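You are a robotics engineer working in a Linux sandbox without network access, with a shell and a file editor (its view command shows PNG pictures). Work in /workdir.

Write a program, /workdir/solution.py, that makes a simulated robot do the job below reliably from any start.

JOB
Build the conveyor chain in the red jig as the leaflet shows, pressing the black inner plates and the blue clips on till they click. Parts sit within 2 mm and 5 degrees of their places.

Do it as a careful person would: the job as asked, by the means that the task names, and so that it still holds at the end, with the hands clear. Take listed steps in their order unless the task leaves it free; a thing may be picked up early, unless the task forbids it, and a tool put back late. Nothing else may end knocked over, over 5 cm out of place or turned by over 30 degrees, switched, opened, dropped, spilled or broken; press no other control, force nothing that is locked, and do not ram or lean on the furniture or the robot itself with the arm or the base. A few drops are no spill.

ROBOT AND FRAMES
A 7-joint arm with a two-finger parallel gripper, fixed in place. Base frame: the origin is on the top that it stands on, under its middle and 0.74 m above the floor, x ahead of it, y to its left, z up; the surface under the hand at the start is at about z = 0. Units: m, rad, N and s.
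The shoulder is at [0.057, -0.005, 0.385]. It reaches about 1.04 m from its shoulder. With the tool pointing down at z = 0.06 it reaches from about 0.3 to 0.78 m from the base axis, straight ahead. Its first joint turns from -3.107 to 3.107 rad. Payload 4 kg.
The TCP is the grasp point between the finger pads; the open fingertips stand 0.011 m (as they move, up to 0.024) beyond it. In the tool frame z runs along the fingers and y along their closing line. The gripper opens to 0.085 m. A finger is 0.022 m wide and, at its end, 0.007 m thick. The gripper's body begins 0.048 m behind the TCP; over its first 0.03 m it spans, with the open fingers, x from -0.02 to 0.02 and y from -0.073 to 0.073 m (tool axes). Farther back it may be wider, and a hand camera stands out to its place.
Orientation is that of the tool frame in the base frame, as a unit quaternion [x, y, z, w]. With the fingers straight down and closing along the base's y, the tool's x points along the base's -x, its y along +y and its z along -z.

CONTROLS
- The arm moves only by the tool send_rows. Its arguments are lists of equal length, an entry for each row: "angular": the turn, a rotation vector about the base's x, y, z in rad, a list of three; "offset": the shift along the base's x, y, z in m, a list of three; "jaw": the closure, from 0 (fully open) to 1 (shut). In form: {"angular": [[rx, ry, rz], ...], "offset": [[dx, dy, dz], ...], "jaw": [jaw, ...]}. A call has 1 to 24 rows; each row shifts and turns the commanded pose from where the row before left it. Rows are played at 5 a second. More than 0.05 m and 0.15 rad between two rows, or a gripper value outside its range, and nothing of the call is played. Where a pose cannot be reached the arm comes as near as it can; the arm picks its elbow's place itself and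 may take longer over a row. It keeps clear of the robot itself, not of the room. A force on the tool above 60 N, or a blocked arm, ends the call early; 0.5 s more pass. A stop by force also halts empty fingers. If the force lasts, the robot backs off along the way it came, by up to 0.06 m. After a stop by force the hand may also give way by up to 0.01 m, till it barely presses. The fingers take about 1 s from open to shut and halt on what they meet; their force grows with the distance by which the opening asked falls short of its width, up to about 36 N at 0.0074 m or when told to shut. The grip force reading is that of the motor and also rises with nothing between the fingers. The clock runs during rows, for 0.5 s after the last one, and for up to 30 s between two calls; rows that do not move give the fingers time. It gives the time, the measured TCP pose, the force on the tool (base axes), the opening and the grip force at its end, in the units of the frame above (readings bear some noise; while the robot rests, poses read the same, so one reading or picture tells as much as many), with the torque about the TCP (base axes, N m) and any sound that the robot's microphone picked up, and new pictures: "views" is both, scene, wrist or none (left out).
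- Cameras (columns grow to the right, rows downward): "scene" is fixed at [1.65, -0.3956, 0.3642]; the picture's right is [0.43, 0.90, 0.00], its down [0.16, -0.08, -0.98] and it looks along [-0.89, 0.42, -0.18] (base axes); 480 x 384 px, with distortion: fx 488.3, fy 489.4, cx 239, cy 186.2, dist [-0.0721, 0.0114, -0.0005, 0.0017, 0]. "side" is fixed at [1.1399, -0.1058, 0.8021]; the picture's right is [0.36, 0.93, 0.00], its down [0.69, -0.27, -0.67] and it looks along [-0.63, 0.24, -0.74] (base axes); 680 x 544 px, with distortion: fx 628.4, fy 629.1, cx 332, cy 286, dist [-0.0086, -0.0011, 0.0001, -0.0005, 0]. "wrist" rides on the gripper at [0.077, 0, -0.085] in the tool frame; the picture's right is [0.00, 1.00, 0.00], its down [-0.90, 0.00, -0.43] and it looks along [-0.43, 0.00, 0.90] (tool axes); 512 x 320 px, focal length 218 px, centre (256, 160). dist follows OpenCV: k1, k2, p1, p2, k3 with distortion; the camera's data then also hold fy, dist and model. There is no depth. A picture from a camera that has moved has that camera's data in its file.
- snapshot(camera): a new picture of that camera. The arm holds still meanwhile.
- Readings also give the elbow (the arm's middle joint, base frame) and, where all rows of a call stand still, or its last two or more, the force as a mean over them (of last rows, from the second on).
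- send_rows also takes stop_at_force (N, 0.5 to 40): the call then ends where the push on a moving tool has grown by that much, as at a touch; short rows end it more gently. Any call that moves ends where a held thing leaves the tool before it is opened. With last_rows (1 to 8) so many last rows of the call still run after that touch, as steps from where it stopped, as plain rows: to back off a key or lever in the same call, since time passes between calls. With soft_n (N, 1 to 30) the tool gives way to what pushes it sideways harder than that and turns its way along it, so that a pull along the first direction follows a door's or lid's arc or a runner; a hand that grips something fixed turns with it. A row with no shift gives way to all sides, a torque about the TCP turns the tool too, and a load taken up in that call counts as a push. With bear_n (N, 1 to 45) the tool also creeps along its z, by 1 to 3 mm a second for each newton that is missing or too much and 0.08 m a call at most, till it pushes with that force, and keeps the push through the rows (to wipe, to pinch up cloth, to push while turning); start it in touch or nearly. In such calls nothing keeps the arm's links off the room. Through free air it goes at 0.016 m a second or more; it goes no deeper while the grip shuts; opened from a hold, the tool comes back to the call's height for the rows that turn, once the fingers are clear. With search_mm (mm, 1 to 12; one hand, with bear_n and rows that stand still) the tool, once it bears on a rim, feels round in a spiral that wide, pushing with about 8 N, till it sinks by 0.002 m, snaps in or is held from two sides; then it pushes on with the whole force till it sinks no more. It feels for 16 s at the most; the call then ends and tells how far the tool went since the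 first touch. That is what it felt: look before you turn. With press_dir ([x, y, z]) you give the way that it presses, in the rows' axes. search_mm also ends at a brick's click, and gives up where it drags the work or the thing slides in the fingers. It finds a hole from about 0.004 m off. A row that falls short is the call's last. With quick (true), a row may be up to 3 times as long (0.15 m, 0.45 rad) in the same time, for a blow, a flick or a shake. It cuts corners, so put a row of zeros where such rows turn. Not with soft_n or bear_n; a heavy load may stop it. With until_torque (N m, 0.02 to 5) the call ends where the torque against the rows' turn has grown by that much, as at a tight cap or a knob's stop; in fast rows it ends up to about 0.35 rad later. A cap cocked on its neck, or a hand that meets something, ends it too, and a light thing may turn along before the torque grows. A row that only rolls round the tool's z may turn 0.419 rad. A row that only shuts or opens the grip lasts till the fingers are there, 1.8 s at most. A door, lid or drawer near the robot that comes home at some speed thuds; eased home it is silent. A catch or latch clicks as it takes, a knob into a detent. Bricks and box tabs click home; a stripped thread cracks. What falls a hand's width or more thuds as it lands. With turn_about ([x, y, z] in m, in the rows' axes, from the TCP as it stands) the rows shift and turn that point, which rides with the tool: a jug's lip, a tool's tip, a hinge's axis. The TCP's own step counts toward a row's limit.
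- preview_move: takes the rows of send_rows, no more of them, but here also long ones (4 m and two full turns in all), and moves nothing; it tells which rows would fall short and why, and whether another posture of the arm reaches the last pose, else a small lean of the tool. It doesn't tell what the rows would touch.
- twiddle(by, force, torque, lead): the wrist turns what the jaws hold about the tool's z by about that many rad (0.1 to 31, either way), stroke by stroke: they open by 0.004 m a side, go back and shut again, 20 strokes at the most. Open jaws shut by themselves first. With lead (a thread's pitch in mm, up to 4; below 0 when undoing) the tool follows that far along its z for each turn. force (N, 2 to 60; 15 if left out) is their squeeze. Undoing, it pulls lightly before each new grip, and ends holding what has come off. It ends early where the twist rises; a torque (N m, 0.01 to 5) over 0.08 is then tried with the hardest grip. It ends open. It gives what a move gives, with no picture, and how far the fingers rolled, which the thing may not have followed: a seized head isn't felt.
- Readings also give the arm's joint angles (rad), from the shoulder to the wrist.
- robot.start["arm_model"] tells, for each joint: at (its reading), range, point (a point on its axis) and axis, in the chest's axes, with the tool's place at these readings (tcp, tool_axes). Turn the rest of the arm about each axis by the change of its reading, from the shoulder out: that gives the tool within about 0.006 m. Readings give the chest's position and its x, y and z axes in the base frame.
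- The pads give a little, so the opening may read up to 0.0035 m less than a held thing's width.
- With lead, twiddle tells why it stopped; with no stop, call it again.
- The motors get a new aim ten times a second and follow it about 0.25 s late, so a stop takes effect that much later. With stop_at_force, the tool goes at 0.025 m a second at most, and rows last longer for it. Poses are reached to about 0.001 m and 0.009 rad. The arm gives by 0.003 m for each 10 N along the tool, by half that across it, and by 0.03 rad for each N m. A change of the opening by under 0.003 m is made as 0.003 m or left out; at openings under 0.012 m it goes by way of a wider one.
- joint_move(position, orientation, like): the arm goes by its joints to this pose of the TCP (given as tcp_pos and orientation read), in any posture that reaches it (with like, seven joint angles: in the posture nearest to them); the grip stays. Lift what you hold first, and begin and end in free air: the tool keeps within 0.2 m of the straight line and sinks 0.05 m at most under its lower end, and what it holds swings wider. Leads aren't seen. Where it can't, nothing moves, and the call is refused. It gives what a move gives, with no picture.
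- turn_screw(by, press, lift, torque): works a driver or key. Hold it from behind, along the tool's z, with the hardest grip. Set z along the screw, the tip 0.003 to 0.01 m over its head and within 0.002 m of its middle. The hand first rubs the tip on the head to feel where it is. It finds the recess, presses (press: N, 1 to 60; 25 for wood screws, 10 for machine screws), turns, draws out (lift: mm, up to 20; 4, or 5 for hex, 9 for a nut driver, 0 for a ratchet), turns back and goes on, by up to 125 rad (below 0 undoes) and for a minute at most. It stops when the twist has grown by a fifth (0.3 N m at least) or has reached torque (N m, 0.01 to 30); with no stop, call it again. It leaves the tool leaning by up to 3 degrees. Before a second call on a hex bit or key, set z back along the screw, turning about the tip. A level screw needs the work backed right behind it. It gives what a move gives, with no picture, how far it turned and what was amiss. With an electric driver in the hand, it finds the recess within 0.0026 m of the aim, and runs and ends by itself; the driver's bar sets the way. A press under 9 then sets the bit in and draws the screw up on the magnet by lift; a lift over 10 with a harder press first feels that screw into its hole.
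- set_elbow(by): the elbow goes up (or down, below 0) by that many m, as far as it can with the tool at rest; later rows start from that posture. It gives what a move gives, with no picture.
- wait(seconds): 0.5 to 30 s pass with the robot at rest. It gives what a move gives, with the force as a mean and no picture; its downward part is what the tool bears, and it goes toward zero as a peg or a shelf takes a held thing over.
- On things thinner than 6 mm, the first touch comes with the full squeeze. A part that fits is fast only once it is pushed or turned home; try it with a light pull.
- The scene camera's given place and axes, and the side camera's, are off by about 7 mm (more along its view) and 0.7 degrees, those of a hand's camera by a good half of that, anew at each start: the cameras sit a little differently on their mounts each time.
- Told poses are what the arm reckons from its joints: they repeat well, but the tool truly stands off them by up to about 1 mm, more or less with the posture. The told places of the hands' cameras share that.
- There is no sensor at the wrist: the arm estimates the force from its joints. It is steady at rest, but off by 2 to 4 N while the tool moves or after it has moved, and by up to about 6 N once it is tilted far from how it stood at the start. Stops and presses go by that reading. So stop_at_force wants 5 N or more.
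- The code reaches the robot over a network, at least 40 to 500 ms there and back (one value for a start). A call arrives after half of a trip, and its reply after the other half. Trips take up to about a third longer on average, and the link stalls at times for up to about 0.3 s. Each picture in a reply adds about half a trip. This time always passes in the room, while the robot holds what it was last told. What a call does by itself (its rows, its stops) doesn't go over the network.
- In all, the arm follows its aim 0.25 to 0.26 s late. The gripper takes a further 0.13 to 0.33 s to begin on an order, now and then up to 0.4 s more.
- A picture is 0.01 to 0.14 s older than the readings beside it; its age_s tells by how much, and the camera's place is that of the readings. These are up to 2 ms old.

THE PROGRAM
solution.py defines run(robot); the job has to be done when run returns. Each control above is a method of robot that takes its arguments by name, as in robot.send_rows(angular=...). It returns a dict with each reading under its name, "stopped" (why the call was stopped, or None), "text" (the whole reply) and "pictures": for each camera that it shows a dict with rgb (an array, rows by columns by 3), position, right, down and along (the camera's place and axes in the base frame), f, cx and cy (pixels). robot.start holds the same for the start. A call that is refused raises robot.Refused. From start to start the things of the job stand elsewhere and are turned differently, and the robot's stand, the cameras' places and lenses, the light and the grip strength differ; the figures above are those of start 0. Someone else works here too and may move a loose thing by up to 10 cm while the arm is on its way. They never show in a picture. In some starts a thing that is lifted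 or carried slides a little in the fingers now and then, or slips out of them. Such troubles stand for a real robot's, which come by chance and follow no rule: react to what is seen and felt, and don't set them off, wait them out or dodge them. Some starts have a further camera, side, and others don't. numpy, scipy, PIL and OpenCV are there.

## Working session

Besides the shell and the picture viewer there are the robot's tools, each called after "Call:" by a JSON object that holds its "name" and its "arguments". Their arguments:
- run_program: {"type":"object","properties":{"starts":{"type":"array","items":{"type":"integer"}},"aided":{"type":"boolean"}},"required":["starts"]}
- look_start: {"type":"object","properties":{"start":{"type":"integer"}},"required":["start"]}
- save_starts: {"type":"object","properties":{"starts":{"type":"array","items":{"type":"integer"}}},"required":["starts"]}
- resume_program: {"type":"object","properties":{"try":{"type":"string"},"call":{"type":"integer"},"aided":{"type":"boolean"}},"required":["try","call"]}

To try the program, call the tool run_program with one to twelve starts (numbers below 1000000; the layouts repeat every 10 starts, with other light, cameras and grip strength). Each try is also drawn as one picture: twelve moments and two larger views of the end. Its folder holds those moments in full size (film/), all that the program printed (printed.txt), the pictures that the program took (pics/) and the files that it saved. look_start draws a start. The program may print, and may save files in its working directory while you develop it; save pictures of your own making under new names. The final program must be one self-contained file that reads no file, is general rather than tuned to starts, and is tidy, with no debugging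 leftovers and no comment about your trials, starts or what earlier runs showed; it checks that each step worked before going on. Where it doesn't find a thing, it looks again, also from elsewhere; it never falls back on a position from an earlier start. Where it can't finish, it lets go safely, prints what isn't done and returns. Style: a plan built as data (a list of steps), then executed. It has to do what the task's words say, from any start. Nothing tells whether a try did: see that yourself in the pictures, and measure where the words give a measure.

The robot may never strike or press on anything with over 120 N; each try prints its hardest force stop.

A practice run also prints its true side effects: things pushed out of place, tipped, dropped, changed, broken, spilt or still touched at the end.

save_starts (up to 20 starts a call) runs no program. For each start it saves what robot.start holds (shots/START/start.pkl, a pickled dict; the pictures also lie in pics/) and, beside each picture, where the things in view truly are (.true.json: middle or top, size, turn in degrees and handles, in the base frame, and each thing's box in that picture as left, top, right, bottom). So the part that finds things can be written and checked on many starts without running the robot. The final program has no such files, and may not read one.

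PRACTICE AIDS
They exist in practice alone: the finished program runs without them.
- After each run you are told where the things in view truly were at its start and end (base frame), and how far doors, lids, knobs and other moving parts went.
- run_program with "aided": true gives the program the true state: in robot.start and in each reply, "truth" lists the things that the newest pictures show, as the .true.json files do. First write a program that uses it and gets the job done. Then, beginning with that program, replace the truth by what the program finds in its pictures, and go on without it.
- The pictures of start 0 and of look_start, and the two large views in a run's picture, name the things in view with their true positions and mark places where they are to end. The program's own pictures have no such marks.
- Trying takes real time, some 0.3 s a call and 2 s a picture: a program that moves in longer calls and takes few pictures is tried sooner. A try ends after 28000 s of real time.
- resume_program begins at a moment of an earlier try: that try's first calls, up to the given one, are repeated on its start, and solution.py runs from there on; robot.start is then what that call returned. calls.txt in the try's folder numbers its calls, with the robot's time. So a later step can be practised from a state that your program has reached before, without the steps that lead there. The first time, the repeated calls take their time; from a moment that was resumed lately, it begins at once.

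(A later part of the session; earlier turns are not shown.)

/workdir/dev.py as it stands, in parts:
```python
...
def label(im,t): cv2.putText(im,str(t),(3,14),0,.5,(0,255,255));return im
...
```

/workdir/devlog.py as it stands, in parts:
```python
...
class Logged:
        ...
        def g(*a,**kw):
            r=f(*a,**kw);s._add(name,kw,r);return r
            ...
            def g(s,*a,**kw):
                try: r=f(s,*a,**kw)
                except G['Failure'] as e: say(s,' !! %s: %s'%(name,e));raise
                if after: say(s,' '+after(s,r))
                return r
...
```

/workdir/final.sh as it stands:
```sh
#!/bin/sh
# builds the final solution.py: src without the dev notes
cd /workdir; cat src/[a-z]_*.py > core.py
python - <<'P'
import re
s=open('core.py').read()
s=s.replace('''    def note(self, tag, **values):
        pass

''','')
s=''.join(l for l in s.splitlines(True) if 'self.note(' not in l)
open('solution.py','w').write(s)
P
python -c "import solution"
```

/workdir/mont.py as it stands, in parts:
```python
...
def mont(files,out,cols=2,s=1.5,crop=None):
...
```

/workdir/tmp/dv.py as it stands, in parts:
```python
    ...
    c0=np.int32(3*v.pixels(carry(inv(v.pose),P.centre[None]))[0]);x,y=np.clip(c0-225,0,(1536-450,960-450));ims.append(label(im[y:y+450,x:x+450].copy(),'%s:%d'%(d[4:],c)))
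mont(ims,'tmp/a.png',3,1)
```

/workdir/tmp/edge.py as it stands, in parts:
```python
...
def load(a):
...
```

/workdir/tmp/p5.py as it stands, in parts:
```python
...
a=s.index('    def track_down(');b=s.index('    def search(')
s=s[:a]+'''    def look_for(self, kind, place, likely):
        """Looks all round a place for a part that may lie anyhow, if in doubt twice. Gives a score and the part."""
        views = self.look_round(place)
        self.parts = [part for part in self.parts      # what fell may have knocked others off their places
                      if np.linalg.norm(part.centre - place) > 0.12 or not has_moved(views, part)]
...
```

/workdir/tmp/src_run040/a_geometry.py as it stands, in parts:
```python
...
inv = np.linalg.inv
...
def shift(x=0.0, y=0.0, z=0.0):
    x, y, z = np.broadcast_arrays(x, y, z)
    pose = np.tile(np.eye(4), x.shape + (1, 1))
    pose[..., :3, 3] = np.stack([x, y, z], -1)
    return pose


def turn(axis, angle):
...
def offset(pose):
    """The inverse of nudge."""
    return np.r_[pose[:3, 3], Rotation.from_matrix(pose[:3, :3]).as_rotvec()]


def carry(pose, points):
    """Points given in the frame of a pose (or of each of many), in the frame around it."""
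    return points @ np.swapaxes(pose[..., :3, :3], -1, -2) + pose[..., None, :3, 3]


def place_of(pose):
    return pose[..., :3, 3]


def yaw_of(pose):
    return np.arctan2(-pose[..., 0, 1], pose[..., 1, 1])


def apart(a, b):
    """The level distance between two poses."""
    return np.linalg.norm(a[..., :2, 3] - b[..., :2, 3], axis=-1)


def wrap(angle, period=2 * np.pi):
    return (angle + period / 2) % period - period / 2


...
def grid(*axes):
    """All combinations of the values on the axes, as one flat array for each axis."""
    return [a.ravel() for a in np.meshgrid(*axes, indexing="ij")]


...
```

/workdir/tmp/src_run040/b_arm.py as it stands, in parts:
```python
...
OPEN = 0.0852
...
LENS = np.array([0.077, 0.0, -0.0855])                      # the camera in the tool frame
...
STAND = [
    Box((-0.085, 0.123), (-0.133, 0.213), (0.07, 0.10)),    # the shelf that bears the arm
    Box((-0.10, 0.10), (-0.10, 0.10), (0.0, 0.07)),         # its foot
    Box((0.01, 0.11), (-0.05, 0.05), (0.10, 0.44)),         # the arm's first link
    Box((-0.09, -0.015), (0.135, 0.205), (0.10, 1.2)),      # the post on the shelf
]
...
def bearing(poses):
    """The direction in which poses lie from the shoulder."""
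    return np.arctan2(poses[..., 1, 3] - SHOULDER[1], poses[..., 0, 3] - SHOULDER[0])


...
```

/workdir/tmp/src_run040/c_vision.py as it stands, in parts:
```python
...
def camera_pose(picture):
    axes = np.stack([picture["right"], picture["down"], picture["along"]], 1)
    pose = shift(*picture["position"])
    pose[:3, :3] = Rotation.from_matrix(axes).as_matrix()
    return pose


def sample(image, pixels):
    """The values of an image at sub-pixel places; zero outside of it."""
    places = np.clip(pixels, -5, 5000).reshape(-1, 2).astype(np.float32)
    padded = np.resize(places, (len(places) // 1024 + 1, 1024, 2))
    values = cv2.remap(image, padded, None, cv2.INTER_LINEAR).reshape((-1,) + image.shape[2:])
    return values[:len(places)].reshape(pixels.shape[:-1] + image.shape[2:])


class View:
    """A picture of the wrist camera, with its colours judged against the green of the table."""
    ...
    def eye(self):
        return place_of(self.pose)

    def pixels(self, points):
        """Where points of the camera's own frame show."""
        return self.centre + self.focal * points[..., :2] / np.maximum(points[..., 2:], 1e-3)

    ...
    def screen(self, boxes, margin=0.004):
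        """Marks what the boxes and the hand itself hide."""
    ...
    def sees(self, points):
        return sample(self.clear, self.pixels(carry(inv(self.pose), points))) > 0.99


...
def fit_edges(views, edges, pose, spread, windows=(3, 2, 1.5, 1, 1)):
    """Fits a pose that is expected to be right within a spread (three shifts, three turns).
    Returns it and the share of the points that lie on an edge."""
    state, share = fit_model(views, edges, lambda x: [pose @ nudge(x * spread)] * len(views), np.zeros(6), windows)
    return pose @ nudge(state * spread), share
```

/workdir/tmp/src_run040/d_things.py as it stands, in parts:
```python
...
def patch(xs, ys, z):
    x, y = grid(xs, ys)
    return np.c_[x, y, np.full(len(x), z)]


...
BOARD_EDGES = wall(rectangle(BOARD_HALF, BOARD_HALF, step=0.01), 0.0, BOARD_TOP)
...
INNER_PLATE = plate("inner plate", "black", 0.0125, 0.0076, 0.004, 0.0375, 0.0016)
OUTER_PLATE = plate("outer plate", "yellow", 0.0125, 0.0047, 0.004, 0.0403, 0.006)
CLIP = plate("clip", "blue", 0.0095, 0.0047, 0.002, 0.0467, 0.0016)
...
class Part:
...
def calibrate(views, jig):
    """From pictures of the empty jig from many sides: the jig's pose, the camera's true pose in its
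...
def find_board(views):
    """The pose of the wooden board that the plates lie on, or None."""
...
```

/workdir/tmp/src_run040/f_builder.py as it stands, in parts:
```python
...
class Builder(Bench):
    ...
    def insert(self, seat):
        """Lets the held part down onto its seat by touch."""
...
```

```bash
cd /workdir; ./final.sh; python tmp/lint.py; grep -n "#" solution.py | grep -v -- "------" | sed 's/.*#/#/' | cut -c1-110; grep -nE "open\(|import |print\(|truth" solution.py; md5sum solution.py; cp solution.py tmp/final_v1.py
```

```text
unused top ['run']
unused attrs set()
# the post bounds the first
# how far the arm yields for each newton
# the camera in the tool frame
# its line of sight past the fingers
# the shelf that bears the arm
# its foot
# the arm's first link
# the post on the shelf
# what goes beyond this is drift of the aim
# upright black faces take on the table's tint
# the cosine of the largest tilt that counts as none
# the turn of the closing line from that frame's y
# between the pads
# the height of the fingertips in that frame
# and that of the top of what they hold
# half of the length of flat faces, which the pads may meet anywhere
# half of its length and width
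# the height of its underside in the jig, before any press
# this near its seat, it is surely on its posts
# its colours from above, its colours from all sides, and its edges
# the radius of a link's two posts
# its bright face stands out against its own dark walls
# its ends overhang the rail
# upright, on the side and upturned
# the table with whatever stands on it
# how far along and across from the jig its parts may lie
# of the underside of a part that is on its way
# a fallen part that scores less may be a shadow
# the camera's true pose, from its told pose
# until the leaflet is known: stay above it
# those that still lie about
# the plates as they lay on the board at first
# those in the jig
# the part in the fingers, with its pose in the tool frame
# the part that was last tracked down
# what fell may have knocked others off their places
# hold: the tool's pose in the part's frame
# the longest way that a part is dragged between two looks at it
# any more, and the camera meets the table
# the place near which the part in work was lost
# poses of the tool that failed to get it
# whether the last attempt at it was a drag
# blunt tips ride over it
# leaning fingers touch with their lower corner
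# which is loose, and may come along
# not on something else
# so that the board stays
# counts as such until it has held
# go on to the ground
# of the fingers as they close
# it tips toward the hand
# as it looks in the hand's shadow
9:from collections import namedtuple
10:from contextlib import suppress
11:from dataclasses import dataclass
12:from itertools import product
14:import cv2
15:import numpy as np
16:from scipy.spatial.transform import Rotation
1766:            print(f"{step.text}, attempt {attempt}: {failure}")
1776:            print("Not done: " + "; ".join(step.text for step in PLAN[number:]))
fc9289938eab932d347fa229d33550bc  solution.py
```

Call:
{"name": "run_program", "arguments": {"starts": [1000,1001,1002,1003,1004,1005,1006,1007,1008,1009], "aided": false}}

```text
start 1000: the program ran to its end; ended at 802 s after 360 calls; force stops 0; side effects: none; picture: runs/041_start1000/film.png
truly, at the start (base frame, m): pin link middle [0.414, 0.047, 0.02], turned 176.0 degrees; outer plate middle [0.166, 0.126, 0.02], turned -1.0 degrees; pin link middle [0.715, 0.018, 0.02], turned -107.0 degrees; outer plate middle [0.169, 0.236, 0.02], turned -1.0 degrees; bush link middle [0.747, 0.313, 0.012], turned 0.0 degrees; bush link middle [0.787, 0.109, 0.012], turned 100.0 degrees; bush link middle [0.886, 0.21, 0.012], turned 41.0 degrees; nylon roller middle [0.395, 0.27, 0.008], turned -117.0 degrees; nylon roller middle [0.346, 0.341, 0.008], turned -15.0 degrees; nylon roller middle [0.642, 0.228, 0.008], turned -166.0 degrees; nylon roller middle [0.723, 0.249, 0.008], turned -95.0 degrees; nylon roller middle [0.549, 0.299, 0.008], turned 109.0 degrees; nylon roller middle [0.589, 0.372, 0.008], turned -138.0 degrees;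 push-on clip middle [0.168, 0.181, 0.019], turned -1.0 degrees; push-on clip middle [0.17, 0.291, 0.019], turned -1.0 degrees; inner plate middle [0.272, 0.124, 0.02], turned -1.0 degrees
truly, at the end (base frame, m): pin link middle [0.45, 0.185, 0.032], turned 0.0 degrees; outer plate middle [0.55, 0.185, 0.043], turned -180.0 degrees; pin link middle [0.55, 0.185, 0.032], turned 0.0 degrees; outer plate middle [0.45, 0.185, 0.043], turned 0.0 degrees; bush link middle [0.5, 0.185, 0.028], turned -179.0 degrees; bush link middle [0.4, 0.185, 0.028], turned 180.0 degrees; bush link middle [0.6, 0.185, 0.028], turned 180.0 degrees; nylon roller middle [0.375, 0.185, 0.028], turned 76.0 degrees; nylon roller middle [0.475, 0.185, 0.028], turned -77.0 degrees; nylon roller middle [0.625, 0.185, 0.028], turned -141.0 degrees; nylon roller middle [0.575, 0.186, 0.028], turned -129.0 degrees; nylon roller middle [0.425, 0.184, 0.028], turned 55.0 degrees; nylon roller middle [0.525, 0.185, 0.028], turned -179.0 degrees; push-on clip middle [0.55, 0.185, 0.047], turned 180.0 degrees; push-on clip middle [0.45, 0.185, 0.047], turned 0.0 degrees; inner plate middle [0.6, 0.185, 0.039], turned 0.0 degrees

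start 1001: the program ran to its end; ended at 881 s after 353 calls; force stops 0; side effects: none; picture: runs/041_start1001/film.png
truly, at the start (base frame, m): pin link middle [0.127, -0.264, 0.02], turned -176.0 degrees; outer plate middle [0.842, -0.128, 0.02], turned -174.0 degrees; pin link middle [0.417, -0.313, 0.02], turned -168.0 degrees; outer plate middle [0.853, -0.238, 0.02], turned -174.0 degrees; bush link middle [0.2, -0.246, 0.012], turned -82.0 degrees; bush link middle [0.479, -0.077, 0.012], turned 81.0 degrees; bush link middle [0.265, -0.245, 0.012], turned 123.0 degrees; nylon roller middle [0.627, -0.051, 0.008], turned 38.0 degrees; nylon roller middle [0.242, -0.161, 0.008], turned 127.0 degrees; nylon roller middle [0.568, -0.342, 0.008], turned 33.0 degrees; nylon roller middle [0.386, -0.076, 0.008], turned 100.0 degrees; nylon roller middle [0.352, 0.017, 0.008], turned 55.0 degrees; nylon roller middle [0.577, -0.093, 0.008], turned -155.0 degrees; push-on clip middle [0.847, -0.183, 0.019], turned -174.0 degrees; push-on clip middle [0.858, -0.293, 0.019], turned -174.0 degrees; inner plate middle [0.736, -0.139, 0.02], turned -174.0 degrees
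truly, at the end (base frame, m): pin link middle [0.55, -0.185, 0.032], turned 0.0 degrees; outer plate middle [0.451, -0.185, 0.043], turned -180.0 degrees; pin link middle [0.45, -0.185, 0.032], turned 0.0 degrees; outer plate middle [0.55, -0.185, 0.043], turned -180.0 degrees; bush link middle [0.6, -0.185, 0.028], turned 0.0 degrees; bush link middle [0.4, -0.185, 0.028], turned 0.0 degrees; bush link middle [0.501, -0.185, 0.028], turned 0.0 degrees; nylon roller middle [0.526, -0.185, 0.028], turned -34.0 degrees; nylon roller middle [0.626, -0.185, 0.028], turned 112.0 degrees; nylon roller middle [0.475, -0.185, 0.028], turned 117.0 degrees; nylon roller middle [0.376, -0.185, 0.028], turned 12.0 degrees; nylon roller middle [0.575, -0.185, 0.028], turned 136.0 degrees; nylon roller middle [0.425, -0.186, 0.028], turned -161.0 degrees; push-on clip middle [0.45, -0.185, 0.047], turned 180.0 degrees; push-on clip middle [0.55, -0.185, 0.047], turned -180.0 degrees; inner plate middle [0.4, -0.185, 0.039], turned 180.0 degrees
fit the bush link at +0 mm, attempt 1: stopped in row 11: the held thing left the tool; the commanded pose is now the measured one
fit the roller at +75 mm, attempt 1: the roller does not go down onto its seat

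start 1002: the program ran to its end; ended at 838 s after 356 calls; force stops 0; side effects: none; picture: runs/041_start1002/film.png
truly, at the start (base frame, m): pin link middle [0.818, 0.119, 0.02], turned 171.0 degrees; outer plate middle [0.088, 0.246, 0.02], turned -11.0 degrees; pin link middle [0.503, 0.402, 0.02], turned 117.0 degrees; outer plate middle [0.109, 0.354, 0.02], turned -11.0 degrees; bush link middle [0.852, 0.275, 0.012], turned -147.0 degrees; bush link middle [0.718, 0.215, 0.012], turned 29.0 degrees; bush link middle [0.698, 0.307, 0.012], turned 51.0 degrees; nylon roller middle [0.531, 0.169, 0.008], turned 13.0 degrees; nylon roller middle [0.339, 0.096, 0.008], turned 134.0 degrees; nylon roller middle [0.496, 0.313, 0.008], turned -98.0 degrees; nylon roller middle [0.576, 0.084, 0.008], turned 100.0 degrees; nylon roller middle [0.466, 0.055, 0.008], turned 55.0 degrees; nylon roller middle [0.703, 0.055, 0.008], turned 96.0 degrees; push-on clip middle [0.098, 0.3, 0.019], turned -11.0 degrees; push-on clip middle [0.119, 0.408, 0.019], turned -11.0 degrees; inner plate middle [0.192, 0.226, 0.02], turned -11.0 degrees
truly, at the end (base frame, m): pin link middle [0.5, 0.235, 0.032], turned -180.0 degrees; outer plate middle [0.5, 0.235, 0.043], turned -180.0 degrees; pin link middle [0.4, 0.235, 0.032], turned 0.0 degrees; outer plate middle [0.4, 0.235, 0.043], turned 0.0 degrees; bush link middle [0.55, 0.235, 0.028], turned 180.0 degrees; bush link middle [0.45, 0.235, 0.028], turned -180.0 degrees; bush link middle [0.35, 0.235, 0.028], turned 0.0 degrees; nylon roller middle [0.425, 0.235, 0.028], turned 115.0 degrees; nylon roller middle [0.326, 0.235, 0.028], turned -166.0 degrees; nylon roller middle [0.375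, 0.235, 0.028], turned 166.0 degrees; nylon roller middle [0.526, 0.236, 0.028], turned 103.0 degrees; nylon roller middle [0.475, 0.235, 0.028], turned 56.0 degrees; nylon roller middle [0.575, 0.235, 0.028], turned 107.0 degrees; push-on clip middle [0.5, 0.235, 0.047], turned 0.0 degrees; push-on clip middle [0.4, 0.235, 0.047], turned 0.0 degrees; inner plate middle [0.55, 0.235, 0.039], turned 0.0 degrees

start 1003: the program ran to its end; ended at 775 s after 379 calls; force stops 0; side effects: none; picture: runs/041_start1003/film.png
truly, at the start (base frame, m): pin link middle [0.59, 0.324, 0.02], turned -102.0 degrees; outer plate middle [0.025, 0.25, 0.02], turned -13.0 degrees; pin link middle [0.675, 0.146, 0.02], turned -94.0 degrees; outer plate middle [0.05, 0.357, 0.02], turned -13.0 degrees; bush link middle [0.747, 0.046, 0.012], turned -28.0 degrees; bush link middle [0.413, 0.355, 0.012], turned -149.0 degrees; bush link middle [0.751, 0.137, 0.012], turned 144.0 degrees; nylon roller middle [0.324, 0.304, 0.008], turned -5.0 degrees; nylon roller middle [0.434, 0.289, 0.008], turned -68.0 degrees; nylon roller middle [0.258, 0.039, 0.008], turned -105.0 degrees; nylon roller middle [0.504, 0.304, 0.008], turned -144.0 degrees; nylon roller middle [0.698, 0.264, 0.008], turned -26.0 degrees; nylon roller middle [0.794, 0.255, 0.008], turned -5.0 degrees; push-on clip middle [0.038, 0.303, 0.019], turned -13.0 degrees; push-on clip middle [0.063, 0.41, 0.019], turned -13.0 degrees; inner plate middle [0.128, 0.225, 0.02], turned -13.0 degrees
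truly, at the end (base frame, m): pin link middle [0.35, 0.235, 0.032], turned 180.0 degrees; outer plate middle [0.45, 0.235, 0.043], turned 180.0 degrees; pin link middle [0.45, 0.235, 0.032], turned 0.0 degrees; outer plate middle [0.35, 0.235, 0.043], turned 0.0 degrees; bush link middle [0.5, 0.235, 0.028], turned 0.0 degrees; bush link middle [0.3, 0.235, 0.028], turned 0.0 degrees; bush link middle [0.4, 0.235, 0.028], turned 180.0 degrees; nylon roller middle [0.275, 0.236, 0.028], turned -146.0 degrees; nylon roller middle [0.375, 0.235, 0.028], turned -43.0 degrees; nylon roller middle [0.525, 0.235, 0.028], turned -63.0 degrees; nylon roller middle [0.326, 0.235, 0.028], turned -144.0 degrees; nylon roller middle [0.425, 0.235, 0.028], turned -36.0 degrees; nylon roller middle [0.475, 0.236, 0.028], turned -32.0 degrees; push-on clip middle [0.45, 0.235, 0.047], turned 0.0 degrees; push-on clip middle [0.35, 0.235, 0.047], turned 0.0 degrees; inner plate middle [0.5, 0.235, 0.039], turned -180.0 degrees

start 1004: the program ran to its end; ended at 1104 s after 461 calls; force stops 0; side effects: none; picture: runs/041_start1004/film.png
truly, at the start (base frame, m): pin link middle [0.771, -0.415, 0.02], turned -135.0 degrees; outer plate middle [0.266, 0.121, 0.02], turned -58.0 degrees; pin link middle [0.686, -0.214, 0.02], turned 130.0 degrees; outer plate middle [0.359, 0.179, 0.02], turned -58.0 degrees; bush link middle [0.494, -0.032, 0.012], turned 137.0 degrees; bush link middle [0.669, -0.301, 0.012], turned -17.0 degrees; bush link middle [0.711, -0.129, 0.012], turned 34.0 degrees; nylon roller middle [0.535, 0.071, 0.008], turned 152.0 degrees; nylon roller middle [0.659, -0.042, 0.008], turned -45.0 degrees; nylon roller middle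 [0.595, -0.144, 0.008], turned -54.0 degrees; nylon roller middle [0.407, -0.211, 0.008], turned -142.0 degrees; nylon roller middle [0.57, -0.337, 0.008], turned 8.0 degrees; nylon roller middle [0.554, -0.098, 0.008], turned -48.0 degrees; push-on clip middle [0.312, 0.15, 0.019], turned -58.0 degrees; push-on clip middle [0.406, 0.208, 0.019], turned -58.0 degrees; inner plate middle [0.322, 0.031, 0.02], turned -58.0 degrees
truly, at the end (base frame, m): pin link middle [0.52, -0.187, 0.032], turned 135.0 degrees; outer plate middle [0.52, -0.187, 0.043], turned 135.0 degrees; pin link middle [0.449, -0.116, 0.032], turned -45.0 degrees; outer plate middle [0.45, -0.117, 0.043], turned -45.0 degrees; bush link middle [0.414, -0.081, 0.028], turned 135.0 degrees; bush link middle [0.555, -0.222, 0.028], turned -45.0 degrees; bush link middle [0.485, -0.152, 0.028], turned -45.0 degrees; nylon roller middle [0.573, -0.24, 0.028], turned 90.0 degrees; nylon roller middle [0.538, -0.205, 0.028], turned -136.0 degrees; nylon roller middle [0.467, -0.134, 0.028], turned -85.0 degrees; nylon roller middle [0.397, -0.063, 0.028], turned 3.0 degrees; nylon roller middle [0.502, -0.169, 0.028], turned 73.0 degrees; nylon roller middle [0.432, -0.099, 0.028], turned 164.0 degrees; push-on clip middle [0.52, -0.187, 0.047], turned -45.0 degrees; push-on clip middle [0.449, -0.116, 0.047], turned -45.0 degrees; inner plate middle [0.555, -0.222, 0.039], turned -45.0 degrees
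fit the inner plate at +0 mm, attempt 1: stopped in row 7: the held thing left the tool; the commanded pose is now the measured one
fit the inner plate at +0 mm, attempt 2: the inner plate had to be drawn into the open first
press the inner plate at +0 mm, attempt 1: the inner plate did not snap, and has been turned over
press the inner plate at +0 mm, attempt 2: stopped in row 7: the held thing left the tool; the commanded pose is now the measured one
fit the outer plate at -50 mm, attempt 1: stopped in row 8: the held thing left the tool; the commanded pose is now the measured one
fit the outer plate at +50 mm, attempt 1: stopped in row 19: the held thing left the tool; the commanded pose is now the measured one

start 1005: the program ran to its end; ended at 873 s after 351 calls; force stops 0; side effects: none; picture: runs/041_start1005/film.png
truly, at the start (base frame, m): pin link middle [0.709, -0.293, 0.02], turned -67.0 degrees; outer plate middle [0.263, 0.111, 0.02], turned -45.0 degrees; pin link middle [0.645, -0.503, 0.02], turned -112.0 degrees; outer plate middle [0.34, 0.189, 0.02], turned -45.0 degrees; bush link middle [0.803, -0.193, 0.012], turned -75.0 degrees; bush link middle [0.393, -0.23, 0.012], turned -116.0 degrees; bush link middle [0.62, -0.342, 0.012], turned -90.0 degrees; nylon roller middle [0.455, 0.307, 0.008], turned -85.0 degrees; nylon roller middle [0.625, -0.158, 0.008], turned -62.0 degrees; nylon roller middle [0.447, 0.031, 0.008], turned -104.0 degrees; nylon roller middle [0.332, -0.196, 0.008], turned 44.0 degrees; nylon roller middle [0.505, -0.017, 0.008], turned -82.0 degrees; nylon roller middle [0.522, -0.093, 0.008], turned -111.0 degrees; push-on clip middle [0.301, 0.15, 0.019], turned -45.0 degrees;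 push-on clip middle [0.379, 0.228, 0.019], turned -45.0 degrees; inner plate middle [0.338, 0.036, 0.02], turned -45.0 degrees
truly, at the end (base frame, m): pin link middle [0.449, -0.117, 0.032], turned 135.0 degrees; outer plate middle [0.52, -0.187, 0.043], turned 135.0 degrees; pin link middle [0.52, -0.187, 0.032], turned -45.0 degrees; outer plate middle [0.449, -0.117, 0.043], turned -45.0 degrees; bush link middle [0.556, -0.222, 0.028], turned 135.0 degrees; bush link middle [0.414, -0.081, 0.028], turned -45.0 degrees; bush link middle [0.485, -0.152, 0.028], turned -45.0 degrees; nylon roller middle [0.573, -0.24, 0.028], turned 162.0 degrees; nylon roller middle [0.503, -0.169, 0.028], turned -102.0 degrees; nylon roller middle [0.396, -0.064, 0.028], turned -164.0 degrees; nylon roller middle [0.538, -0.205, 0.028], turned 125.0 degrees; nylon roller middle [0.467, -0.134, 0.028], turned -131.0 degrees; nylon roller middle [0.432, -0.099, 0.028], turned -117.0 degrees; push-on clip middle [0.52, -0.187, 0.047], turned -45.0 degrees; push-on clip middle [0.449, -0.117, 0.047], turned -45.0 degrees; inner plate middle [0.414, -0.081, 0.039], turned -44.0 degrees

start 1006: the program ran to its end; ended at 759 s after 350 calls; force stops 0; side effects: none; picture: runs/041_start1006/film.png
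truly, at the start (base frame, m): pin link middle [0.765, 0.096, 0.02], turned -52.0 degrees; outer plate middle [0.172, 0.202, 0.02], turned 11.0 degrees; pin link middle [0.83, 0.222, 0.02], turned -5.0 degrees; outer plate middle [0.152, 0.31, 0.02], turned 11.0 degrees; bush link middle [0.76, 0.43, 0.012], turned -88.0 degrees; bush link middle [0.503, 0.334, 0.012], turned -170.0 degrees; bush link middle [0.623, 0.061, 0.012], turned 84.0 degrees; nylon roller middle [0.494, 0.068, 0.008], turned -113.0 degrees; nylon roller middle [0.71, 0.178, 0.008], turned 58.0 degrees; nylon roller middle [0.379, 0.337, 0.008], turned -149.0 degrees; nylon roller middle [0.416, 0.08, 0.008], turned -8.0 degrees; nylon roller middle [0.546, 0.268, 0.008], turned 0.0 degrees; nylon roller middle [0.619, 0.373, 0.008], turned 117.0 degrees; push-on clip middle [0.162, 0.256, 0.019], turned 11.0 degrees; push-on clip middle [0.141, 0.364, 0.019], turned 11.0 degrees; inner plate middle [0.277, 0.222, 0.02], turned 11.0 degrees
truly, at the end (base frame, m): pin link middle [0.45, 0.185, 0.032], turned 0.0 degrees; outer plate middle [0.55, 0.185, 0.043], turned 0.0 degrees; pin link middle [0.55, 0.185, 0.032], turned 180.0 degrees; outer plate middle [0.45, 0.185, 0.043], turned 0.0 degrees; bush link middle [0.6, 0.185, 0.028], turned 180.0 degrees; bush link middle [0.4, 0.185, 0.028], turned 180.0 degrees; bush link middle [0.501, 0.185, 0.028], turned -180.0 degrees; nylon roller middle [0.425, 0.185, 0.028], turned -104.0 degrees; nylon roller middle [0.526, 0.185, 0.028], turned 133.0 degrees; nylon roller middle [0.625, 0.185, 0.028], turned 154.0 degrees; nylon roller middle [0.376, 0.185, 0.028], turned 124.0 degrees; nylon roller middle [0.476, 0.185, 0.028], turned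 -93.0 degrees; nylon roller middle [0.576, 0.185, 0.028], turned 36.0 degrees; push-on clip middle [0.55, 0.185, 0.047], turned 0.0 degrees; push-on clip middle [0.45, 0.185, 0.047], turned 0.0 degrees; inner plate middle [0.4, 0.185, 0.039], turned -180.0 degrees

start 1007: the program ran to its end; ended at 746 s after 349 calls; force stops 0; side effects: none; picture: runs/041_start1007/film.png
truly, at the start (base frame, m): pin link middle [0.759, 0.258, 0.02], turned 46.0 degrees; outer plate middle [0.148, 0.244, 0.02], turned -19.0 degrees; pin link middle [0.847, 0.387, 0.02], turned 58.0 degrees; outer plate middle [0.184, 0.348, 0.02], turned -19.0 degrees; bush link middle [0.628, 0.313, 0.012], turned -176.0 degrees; bush link middle [0.729, 0.067, 0.012], turned -72.0 degrees; bush link middle [0.524, 0.035, 0.012], turned -103.0 degrees; nylon roller middle [0.445, 0.348, 0.008], turned 123.0 degrees; nylon roller middle [0.533, 0.444, 0.008], turned 51.0 degrees; nylon roller middle [0.533, 0.311, 0.008], turned -139.0 degrees; nylon roller middle [0.355, 0.125, 0.008], turned 12.0 degrees; nylon roller middle [0.668, 0.435, 0.008], turned -20.0 degrees; nylon roller middle [0.539, 0.136, 0.008], turned 120.0 degrees; push-on clip middle [0.166, 0.296, 0.019], turned -19.0 degrees; push-on clip middle [0.203, 0.4, 0.019], turned -19.0 degrees; inner plate middle [0.248, 0.209, 0.02], turned -19.0 degrees
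truly, at the end (base frame, m): pin link middle [0.45, 0.235, 0.032], turned 0.0 degrees; outer plate middle [0.55, 0.235, 0.043], turned 180.0 degrees; pin link middle [0.55, 0.235, 0.032], turned -180.0 degrees; outer plate middle [0.45, 0.235, 0.043], turned 0.0 degrees; bush link middle [0.4, 0.235, 0.028], turned 0.0 degrees; bush link middle [0.6, 0.235, 0.028], turned 0.0 degrees; bush link middle [0.5, 0.235, 0.028], turned 0.0 degrees; nylon roller middle [0.425, 0.236, 0.028], turned 1.0 degrees; nylon roller middle [0.576, 0.235, 0.028], turned -32.0 degrees; nylon roller middle [0.476, 0.235, 0.028], turned -161.0 degrees; nylon roller middle [0.375, 0.235, 0.028], turned 18.0 degrees; nylon roller middle [0.626, 0.235, 0.028], turned -56.0 degrees; nylon roller middle [0.526, 0.235, 0.028], turned -178.0 degrees; push-on clip middle [0.55, 0.235, 0.047], turned 0.0 degrees; push-on clip middle [0.45, 0.235, 0.047], turned 0.0 degrees; inner plate middle [0.4, 0.235, 0.039], turned 0.0 degrees

start 1008: the program ran to its end; ended at 1182 s after 556 calls; force stops 0; side effects: none; picture: runs/041_start1008/film.png
truly, at the start (base frame, m): pin link middle [0.763, 0.265, 0.02], turned 55.0 degrees; outer plate middle [-0.004, 0.234, 0.02], turned -2.0 degrees; pin link middle [0.649, 0.213, 0.02], turned 89.0 degrees; outer plate middle [-0.001, 0.344, 0.02], turned -2.0 degrees; bush link middle [0.4, 0.159, 0.012], turned -32.0 degrees; bush link middle [0.657, 0.357, 0.012], turned -98.0 degrees; bush link middle [0.447, 0.353, 0.012], turned 160.0 degrees; nylon roller middle [0.204, 0.438, 0.008], turned 52.0 degrees; nylon roller middle [0.234, 0.331, 0.008], turned -52.0 degrees; nylon roller middle [0.287, 0.092, 0.008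], turned -83.0 degrees; nylon roller middle [0.13, 0.064, 0.008], turned -101.0 degrees; nylon roller middle [0.565, 0.315, 0.008], turned -62.0 degrees; nylon roller middle [0.471, 0.023, 0.008], turned -165.0 degrees; push-on clip middle [-0.003, 0.289, 0.019], turned -2.0 degrees; push-on clip middle [0.001, 0.399, 0.019], turned -2.0 degrees; inner plate middle [0.101, 0.23, 0.02], turned -2.0 degrees
truly, at the end (base frame, m): pin link middle [0.4, 0.235, 0.032], turned 0.0 degrees; outer plate middle [0.4, 0.235, 0.043], turned -180.0 degrees; pin link middle [0.3, 0.235, 0.032], turned -180.0 degrees; outer plate middle [0.3, 0.235, 0.043], turned 0.0 degrees; bush link middle [0.25, 0.235, 0.028], turned 0.0 degrees; bush link middle [0.45, 0.235, 0.028], turned -180.0 degrees; bush link middle [0.35, 0.235, 0.028], turned 0.0 degrees; nylon roller middle [0.325, 0.235, 0.028], turned -30.0 degrees; nylon roller middle [0.225, 0.234, 0.028], turned -80.0 degrees; nylon roller middle [0.275, 0.235, 0.028], turned -47.0 degrees; nylon roller middle [0.475, 0.235, 0.028], turned 151.0 degrees; nylon roller middle [0.375, 0.235, 0.028], turned -85.0 degrees; nylon roller middle [0.425, 0.235, 0.028], turned -93.0 degrees; push-on clip middle [0.4, 0.235, 0.047], turned 0.0 degrees; push-on clip middle [0.3, 0.235, 0.047], turned 0.0 degrees; inner plate middle [0.45, 0.235, 0.039], turned -179.0 degrees
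fit the outer plate at +50 mm, attempt 1: stopped in row 7: the held thing left the tool; the commanded pose is now the measured one
fit the outer plate at +50 mm, attempt 2: the fingers did not close on the outer plate
fit the outer plate at +50 mm, attempt 3: the fingers did not close on the outer plate
fit the outer plate at +50 mm, attempt 4: the outer plate had to be drawn into the open first

start 1009: the program ran to its end; ended at 758 s after 348 calls; force stops 0; side effects: none; picture: runs/041_start1009/film.png
truly, at the start (base frame, m): pin link middle [0.8, 0.035, 0.02], turned 112.0 degrees; outer plate middle [0.171, 0.226, 0.02], turned 8.0 degrees; pin link middle [0.713, 0.174, 0.02], turned 40.0 degrees; outer plate middle [0.156, 0.335, 0.02], turned 8.0 degrees; bush link middle [0.481, 0.066, 0.012], turned 164.0 degrees; bush link middle [0.588, 0.364, 0.012], turned -170.0 degrees; bush link middle [0.765, 0.271, 0.012], turned 117.0 degrees; nylon roller middle [0.561, 0.166, 0.008], turned -32.0 degrees; nylon roller middle [0.408, 0.076, 0.008], turned -154.0 degrees; nylon roller middle [0.502, 0.158, 0.008], turned 149.0 degrees; nylon roller middle [0.84, 0.18, 0.008], turned -143.0 degrees; nylon roller middle [0.447, 0.122, 0.008], turned 61.0 degrees; nylon roller middle [0.614, 0.436, 0.008], turned 78.0 degrees; push-on clip middle [0.163, 0.28, 0.019], turned 8.0 degrees; push-on clip middle [0.148, 0.389, 0.019], turned 8.0 degrees; inner plate middle [0.276, 0.24, 0.02], turned 8.0 degrees
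truly, at the end (base frame, m): pin link middle [0.55, 0.235, 0.032], turned 180.0 degrees; outer plate middle [0.55, 0.235, 0.043], turned 0.0 degrees; pin link middle [0.45, 0.235, 0.032], turned 180.0 degrees; outer plate middle [0.45, 0.235, 0.043], turned 0.0 degrees; bush link middle [0.4, 0.235, 0.028], turned -180.0 degrees; bush link middle [0.5, 0.235, 0.028], turned -1.0 degrees; bush link middle [0.6, 0.235, 0.028], turned 0.0 degrees; nylon roller middle [0.475, 0.236, 0.028], turned -30.0 degrees; nylon roller middle [0.525, 0.235, 0.028], turned -154.0 degrees; nylon roller middle [0.425, 0.235, 0.028], turned 152.0 degrees; nylon roller middle [0.625, 0.235, 0.028], turned -106.0 degrees; nylon roller middle [0.375, 0.235, 0.028], turned 123.0 degrees; nylon roller middle [0.575, 0.235, 0.028], turned 0.0 degrees; push-on clip middle [0.55, 0.235, 0.047], turned 0.0 degrees; push-on clip middle [0.45, 0.235, 0.047], turned 0.0 degrees; inner plate middle [0.4, 0.235, 0.039], turned 0.0 degrees
fit the bush link at +100 mm, attempt 1: stopped in row 8: the held thing left the tool; the commanded pose is now the measured one
```

```bash
cd /workdir; ls runs/041_start1004; ls runs/041_start1004/pics | tail -12; ls runs/041_start1004/film; tail -5 runs/041_start1004/calls.txt | cut -c1-250; for d in runs/041_*; do echo $d $(grep -c -i snap $d/calls.txt); done; cat mont.py; cat runs/041_start1004/pics/$(ls runs/041_start1004/pics | grep json | tail -1) | head -30
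```

```text
calls.txt
film
film.png
pics
printed.txt
solution.py
489_wrist.json
489_wrist.png
497_wrist.json
497_wrist.png
508_wrist.json
508_wrist.png
510_wrist.json
510_wrist.png
512_wrist.json
512_wrist.png
514_wrist.json
514_wrist.png
00_0s.png
01_40s.png
02_73s.png
03_104s.png
04_174s.png
05_248s.png
06_351s.png
07_494s.png
08_689s.png
09_808s.png
10_958s.png
11_1104s.png
457 1096.6 s send_rows
458 1097.4 s send_rows
459 1101.4 s send_rows
460 1102.2 s send_rows
461 1104.3 s send_rows
runs/041_start1000 0
runs/041_start1001 0
runs/041_start1002 0
runs/041_start1003 0
runs/041_start1004 0
runs/041_start1005 0
runs/041_start1006 0
runs/041_start1007 0
runs/041_start1008 0
runs/041_start1009 0
import sys,cv2,numpy as np
def mont(files,out,cols=2,s=1.5,crop=None):
    ims=[]
    for f in files:
        i=cv2.imread(f) if isinstance(f,str) else f
        if crop: i=i[crop[1]:crop[3],crop[0]:crop[2]]
        i=cv2.resize(i,None,fx=s,fy=s,interpolation=cv2.INTER_CUBIC)
        if isinstance(f,str): cv2.putText(i,f.split('/')[-1],(3,14),0,0.5,(0,255,255),1)
        ims.append(i)
    while len(ims)%cols: ims.append(ims[0]*0)
    cv2.imwrite(out,np.vstack([np.hstack(ims[i:i+cols]) for i in range(0,len(ims),cols)]))
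{"position": [0.56, -0.0126, 0.1532], "right": [0.8726, -0.4883, 0.0013], "down": [-0.2876, -0.5118, 0.8096], "along": [-0.3946, -0.7069, -0.587], "f": 217.8, "cx": 256.0, "cy": 160.0, "age_s": 0.028}
```

```bash
cd /workdir; cat > tmp/endchk.py <<'E'
"usage: endchk.py DIRS : measures inner plates, clips (last 4 pictures) and the board (first vs last pictures) of an unlogged run"
import sys,json;sys.path.insert(0,'/workdir')
from dev import *
CAM=shift(*LENS);CAM[:3,:3]=Rotation.from_matrix(np.array([[0,1,0],[-.9,0,-.43],[-.43,0,.9]]).T).as_matrix()
ims=[]
for d in sys.argv[1:]:
    F=sorted(glob.glob(d+'/pics/*_wrist.png'));g=[None]
    def view(f,mount=np.eye(4)):
        p=json.load(open(f[:-3]+'json'));p['rgb']=cv2.imread(f)[...,::-1].copy();v=View(p,camera_pose(p)@inv(CAM),OPEN,g[0]);v.rgb=p['rgb'];v.pose=v.told@mount;v.screen(STAND)
        if g[0] is None: g[0]=v.green
        return v
    V=[view(f) for f in F[:16]];low=[i for i,v in enumerate(V) if v.eye[2]<.25][:7]
    jig=next(j for j in map(find_jig,V[low[0]-3:]) if j is not None);jig=jig@turn('z',np.pi*(np.cos(yaw_of(jig)-bearing(jig))<0))
    jig,mount,share=calibrate([V[i] for i in low],jig);E=[view(f,mount) for f in F[-4:]];out=[]
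    for K,xs in((INNER_PLATE,(-.1,0,.1)),(CLIP,(-.05,.05))):
        for x in xs:
            seat=jig@shift(x,0,K.seat-.0008);ed=K.edges
            if K is INNER_PLATE:
                X=ed[:,0]+x;ed=ed[np.abs(np.abs(X)-.05)>.04]
                for v in E: v.screen(STAND+[Part(OUTER_PLATE,jig@shift(a,0,.041)).box for a in(-.05,.05)])
            else:
                for v in E: v.screen(STAND)
            p,s=fit_edges(E,ed,seat,(.002,.002,.002,0,0,.03));o=offset(inv(jig@shift(x))@p)
            out.append('%s(%.1f,%.1f,z%.1f,%.1f°,%.2f)'%(K.name[0],*o[:3]*1e3,np.degrees(o[5]),s))
    S=V[:low[0]]
    for v in S: v.pose=v.told@mount
    b0=find_board(S);b1=None
    for f in F[::-1][:14]:
        v=view(f,mount)
        if v.sees(carry(b0,BOARD_EDGES[:,:3])).mean()>.55:
            b1=fit_edges([v],BOARD_EDGES,b0,(.01,.01,0,0,0,.08),(12,8,5,3,2,1.5));break
    print(d[5:],' '.join(out),'board',b1 and '%.0fmm %.1f° %.2f %s'%(apart(b0,b1[0])*1e3,np.degrees(wrap(yaw_of(b0)-yaw_of(b1[0]),np.pi/2)),b1[1],f[-13:-10]),flush=True)
    v=max(E,key=lambda v:v.sees(carry(jig,patch(np.linspace(-.15,.15,15),(-.02,.02),.04))).mean()+v.eye[2]*0+(-np.abs(place_of(inv(jig)@v.pose)[0])))
    x,y=grid(np.linspace(-.16,.16,640),np.linspace(.04,-.04,160));im=sample(v.rgb.astype(np.float32),v.pixels(carry(inv(v.pose)@jig,np.c_[x,y,0*x+.042]))).reshape(640,160,3).transpose(1,0,2)
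    ims.append(label(np.ascontiguousarray(im[...,::-1].astype(np.uint8)),d[-9:]))
mont(ims,'tmp/a.png',2,1)
E
OMP_NUM_THREADS=1 python tmp/endchk.py runs/041_*
```

```text
041_start1000 i(-0.4,-0.1,z37.2,0.7°,0.70) i(-0.0,0.1,z37.3,0.0°,0.42) i(-0.0,0.3,z37.9,0.1°,0.72) c(-0.8,-0.2,z46.0,0.1°,0.76) c(-0.3,0.4,z46.4,-0.0°,0.78) board 1mm -0.1° 0.84 326
041_start1001 i(0.0,-0.4,z37.6,-0.2°,0.77) i(0.0,0.2,z37.5,-0.2°,0.36) i(0.4,-0.2,z37.6,0.1°,0.72) c(0.4,-0.3,z46.2,-0.0°,0.83) c(0.4,-0.3,z46.3,0.3°,0.79) board 2mm -0.1° 0.93 374
041_start1002 i(0.1,0.2,z37.6,0.4°,0.68) i(-0.0,0.0,z37.3,0.1°,0.42) i(0.1,0.5,z37.9,-0.1°,0.64) c(0.1,0.1,z46.3,0.2°,0.71) c(0.1,0.4,z46.3,-0.0°,0.74) board 12mm 0.2° 0.89 399
041_start1003 i(0.1,0.0,z36.3,0.6°,0.64) i(-0.0,0.1,z36.9,0.0°,0.40) i(0.3,-0.0,z37.1,-0.0°,0.67) c(0.2,0.2,z45.4,-0.4°,0.71) c(0.3,0.1,z45.9,-0.0°,0.70) board 3mm 0.2° 0.64 391
041_start1004 i(0.5,0.7,z37.7,0.4°,0.64) i(0.0,0.6,z37.1,-0.1°,0.49) i(-0.0,0.5,z37.5,-0.6°,0.67) c(0.1,0.3,z46.0,0.2°,0.70) c(0.1,0.4,z46.1,-0.1°,0.74) board 14mm -0.3° 0.89 512
041_start1005 i(0.7,-0.0,z37.1,0.6°,0.67) i(-0.0,0.5,z37.1,0.1°,0.48) i(0.2,0.4,z37.6,-0.3°,0.67) c(0.2,0.2,z46.1,0.1°,0.69) c(0.3,0.3,z46.3,0.1°,0.75) board 0mm -0.1° 0.89 372
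041_start1006 i(-0.2,-0.1,z37.2,0.4°,0.72) i(0.0,0.2,z37.1,-0.0°,0.48) i(0.1,0.0,z37.7,0.2°,0.65) c(-0.2,-0.2,z46.1,-0.0°,0.80) c(-0.1,-0.0,z46.5,0.1°,0.80) board 4mm -0.1° 0.47 340
041_start1007 i(0.4,0.3,z37.4,0.7°,0.71) i(-0.0,0.3,z37.2,0.0°,0.43) i(0.3,0.2,z37.7,-0.6°,0.66) c(0.2,0.2,z46.1,0.3°,0.73) c(0.3,0.3,z46.5,0.0°,0.78) board 12mm -0.0° 0.71 396
041_start1008 i(-0.1,0.2,z37.0,1.4°,0.68) i(0.0,0.6,z37.5,-0.2°,0.47) i(0.3,0.3,z37.6,0.5°,0.68) c(0.4,0.1,z45.9,0.3°,0.73) c(0.3,0.3,z46.3,0.0°,0.78) board 24mm 0.1° 0.67 610
041_start1009 i(-0.2,0.4,z37.2,1.0°,0.72) i(0.0,0.4,z37.2,-0.1°,0.44) i(0.2,0.3,z37.4,0.2°,0.65) c(-0.3,0.3,z45.9,0.1°,0.73) c(-0.1,0.1,z46.3,-0.2°,0.74) board 1mm -0.0° 0.42 327
```

View /workdir/tmp/a.png

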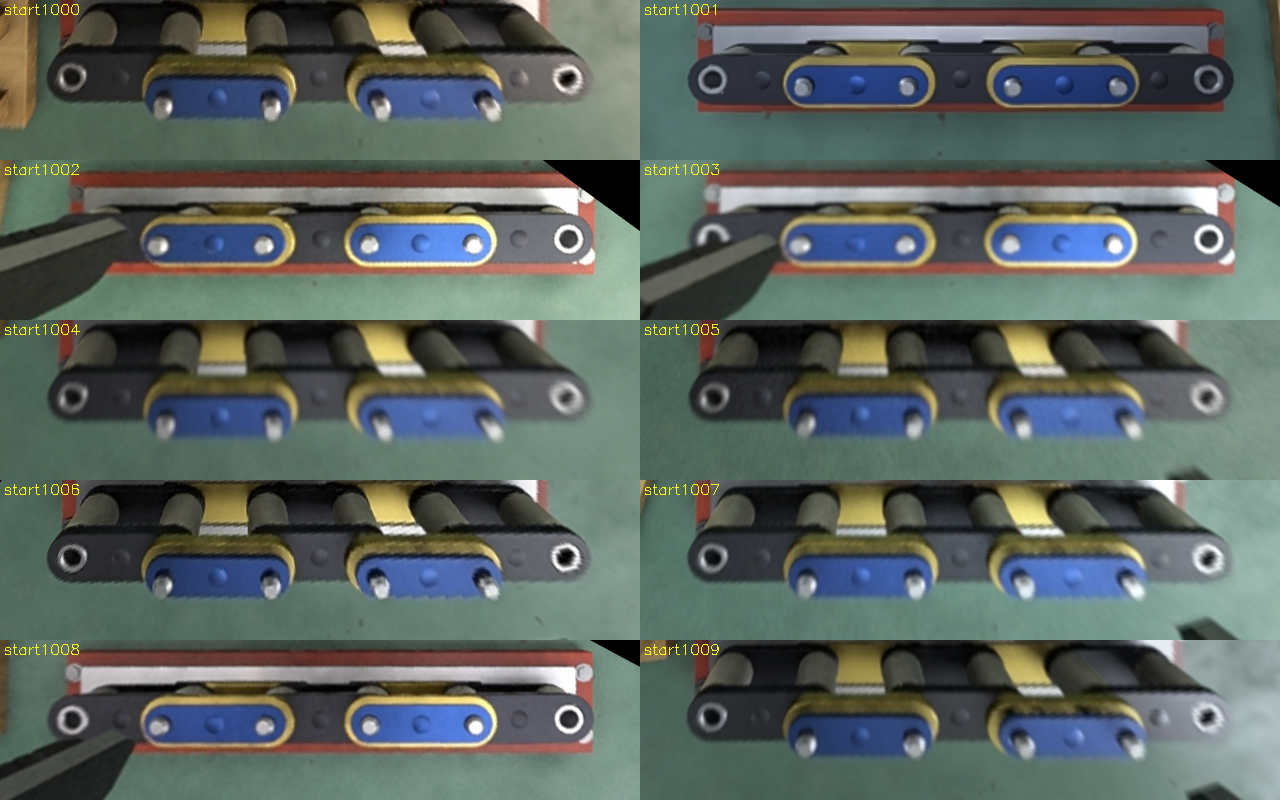

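```bash
cd /workdir; python - <<'E'
import cv2,glob,numpy as np
from mont import mont
ims=[]
for s in (1002,1007,1004,1008):
    F=sorted(glob.glob('runs/041_start%d/film/*.png'%s));a,b=cv2.imread(F[0]),cv2.imread(F[-1])
    # red = first moment, cyan = last moment
    g=lambda i:cv2.cvtColor(i,cv2.COLOR_BGR2GRAY)
    c=np.dstack([g(b),g(b),g(a)]);cv2.putText(c,str(s),(3,14),0,.5,(0,255,255));ims.append(c);print(a.shape)
mont(ims,'tmp/a.png',2,1.4)
E
```

```text
(400, 640, 3)
(400, 640, 3)
(400, 640, 3)
(400, 640, 3)
```

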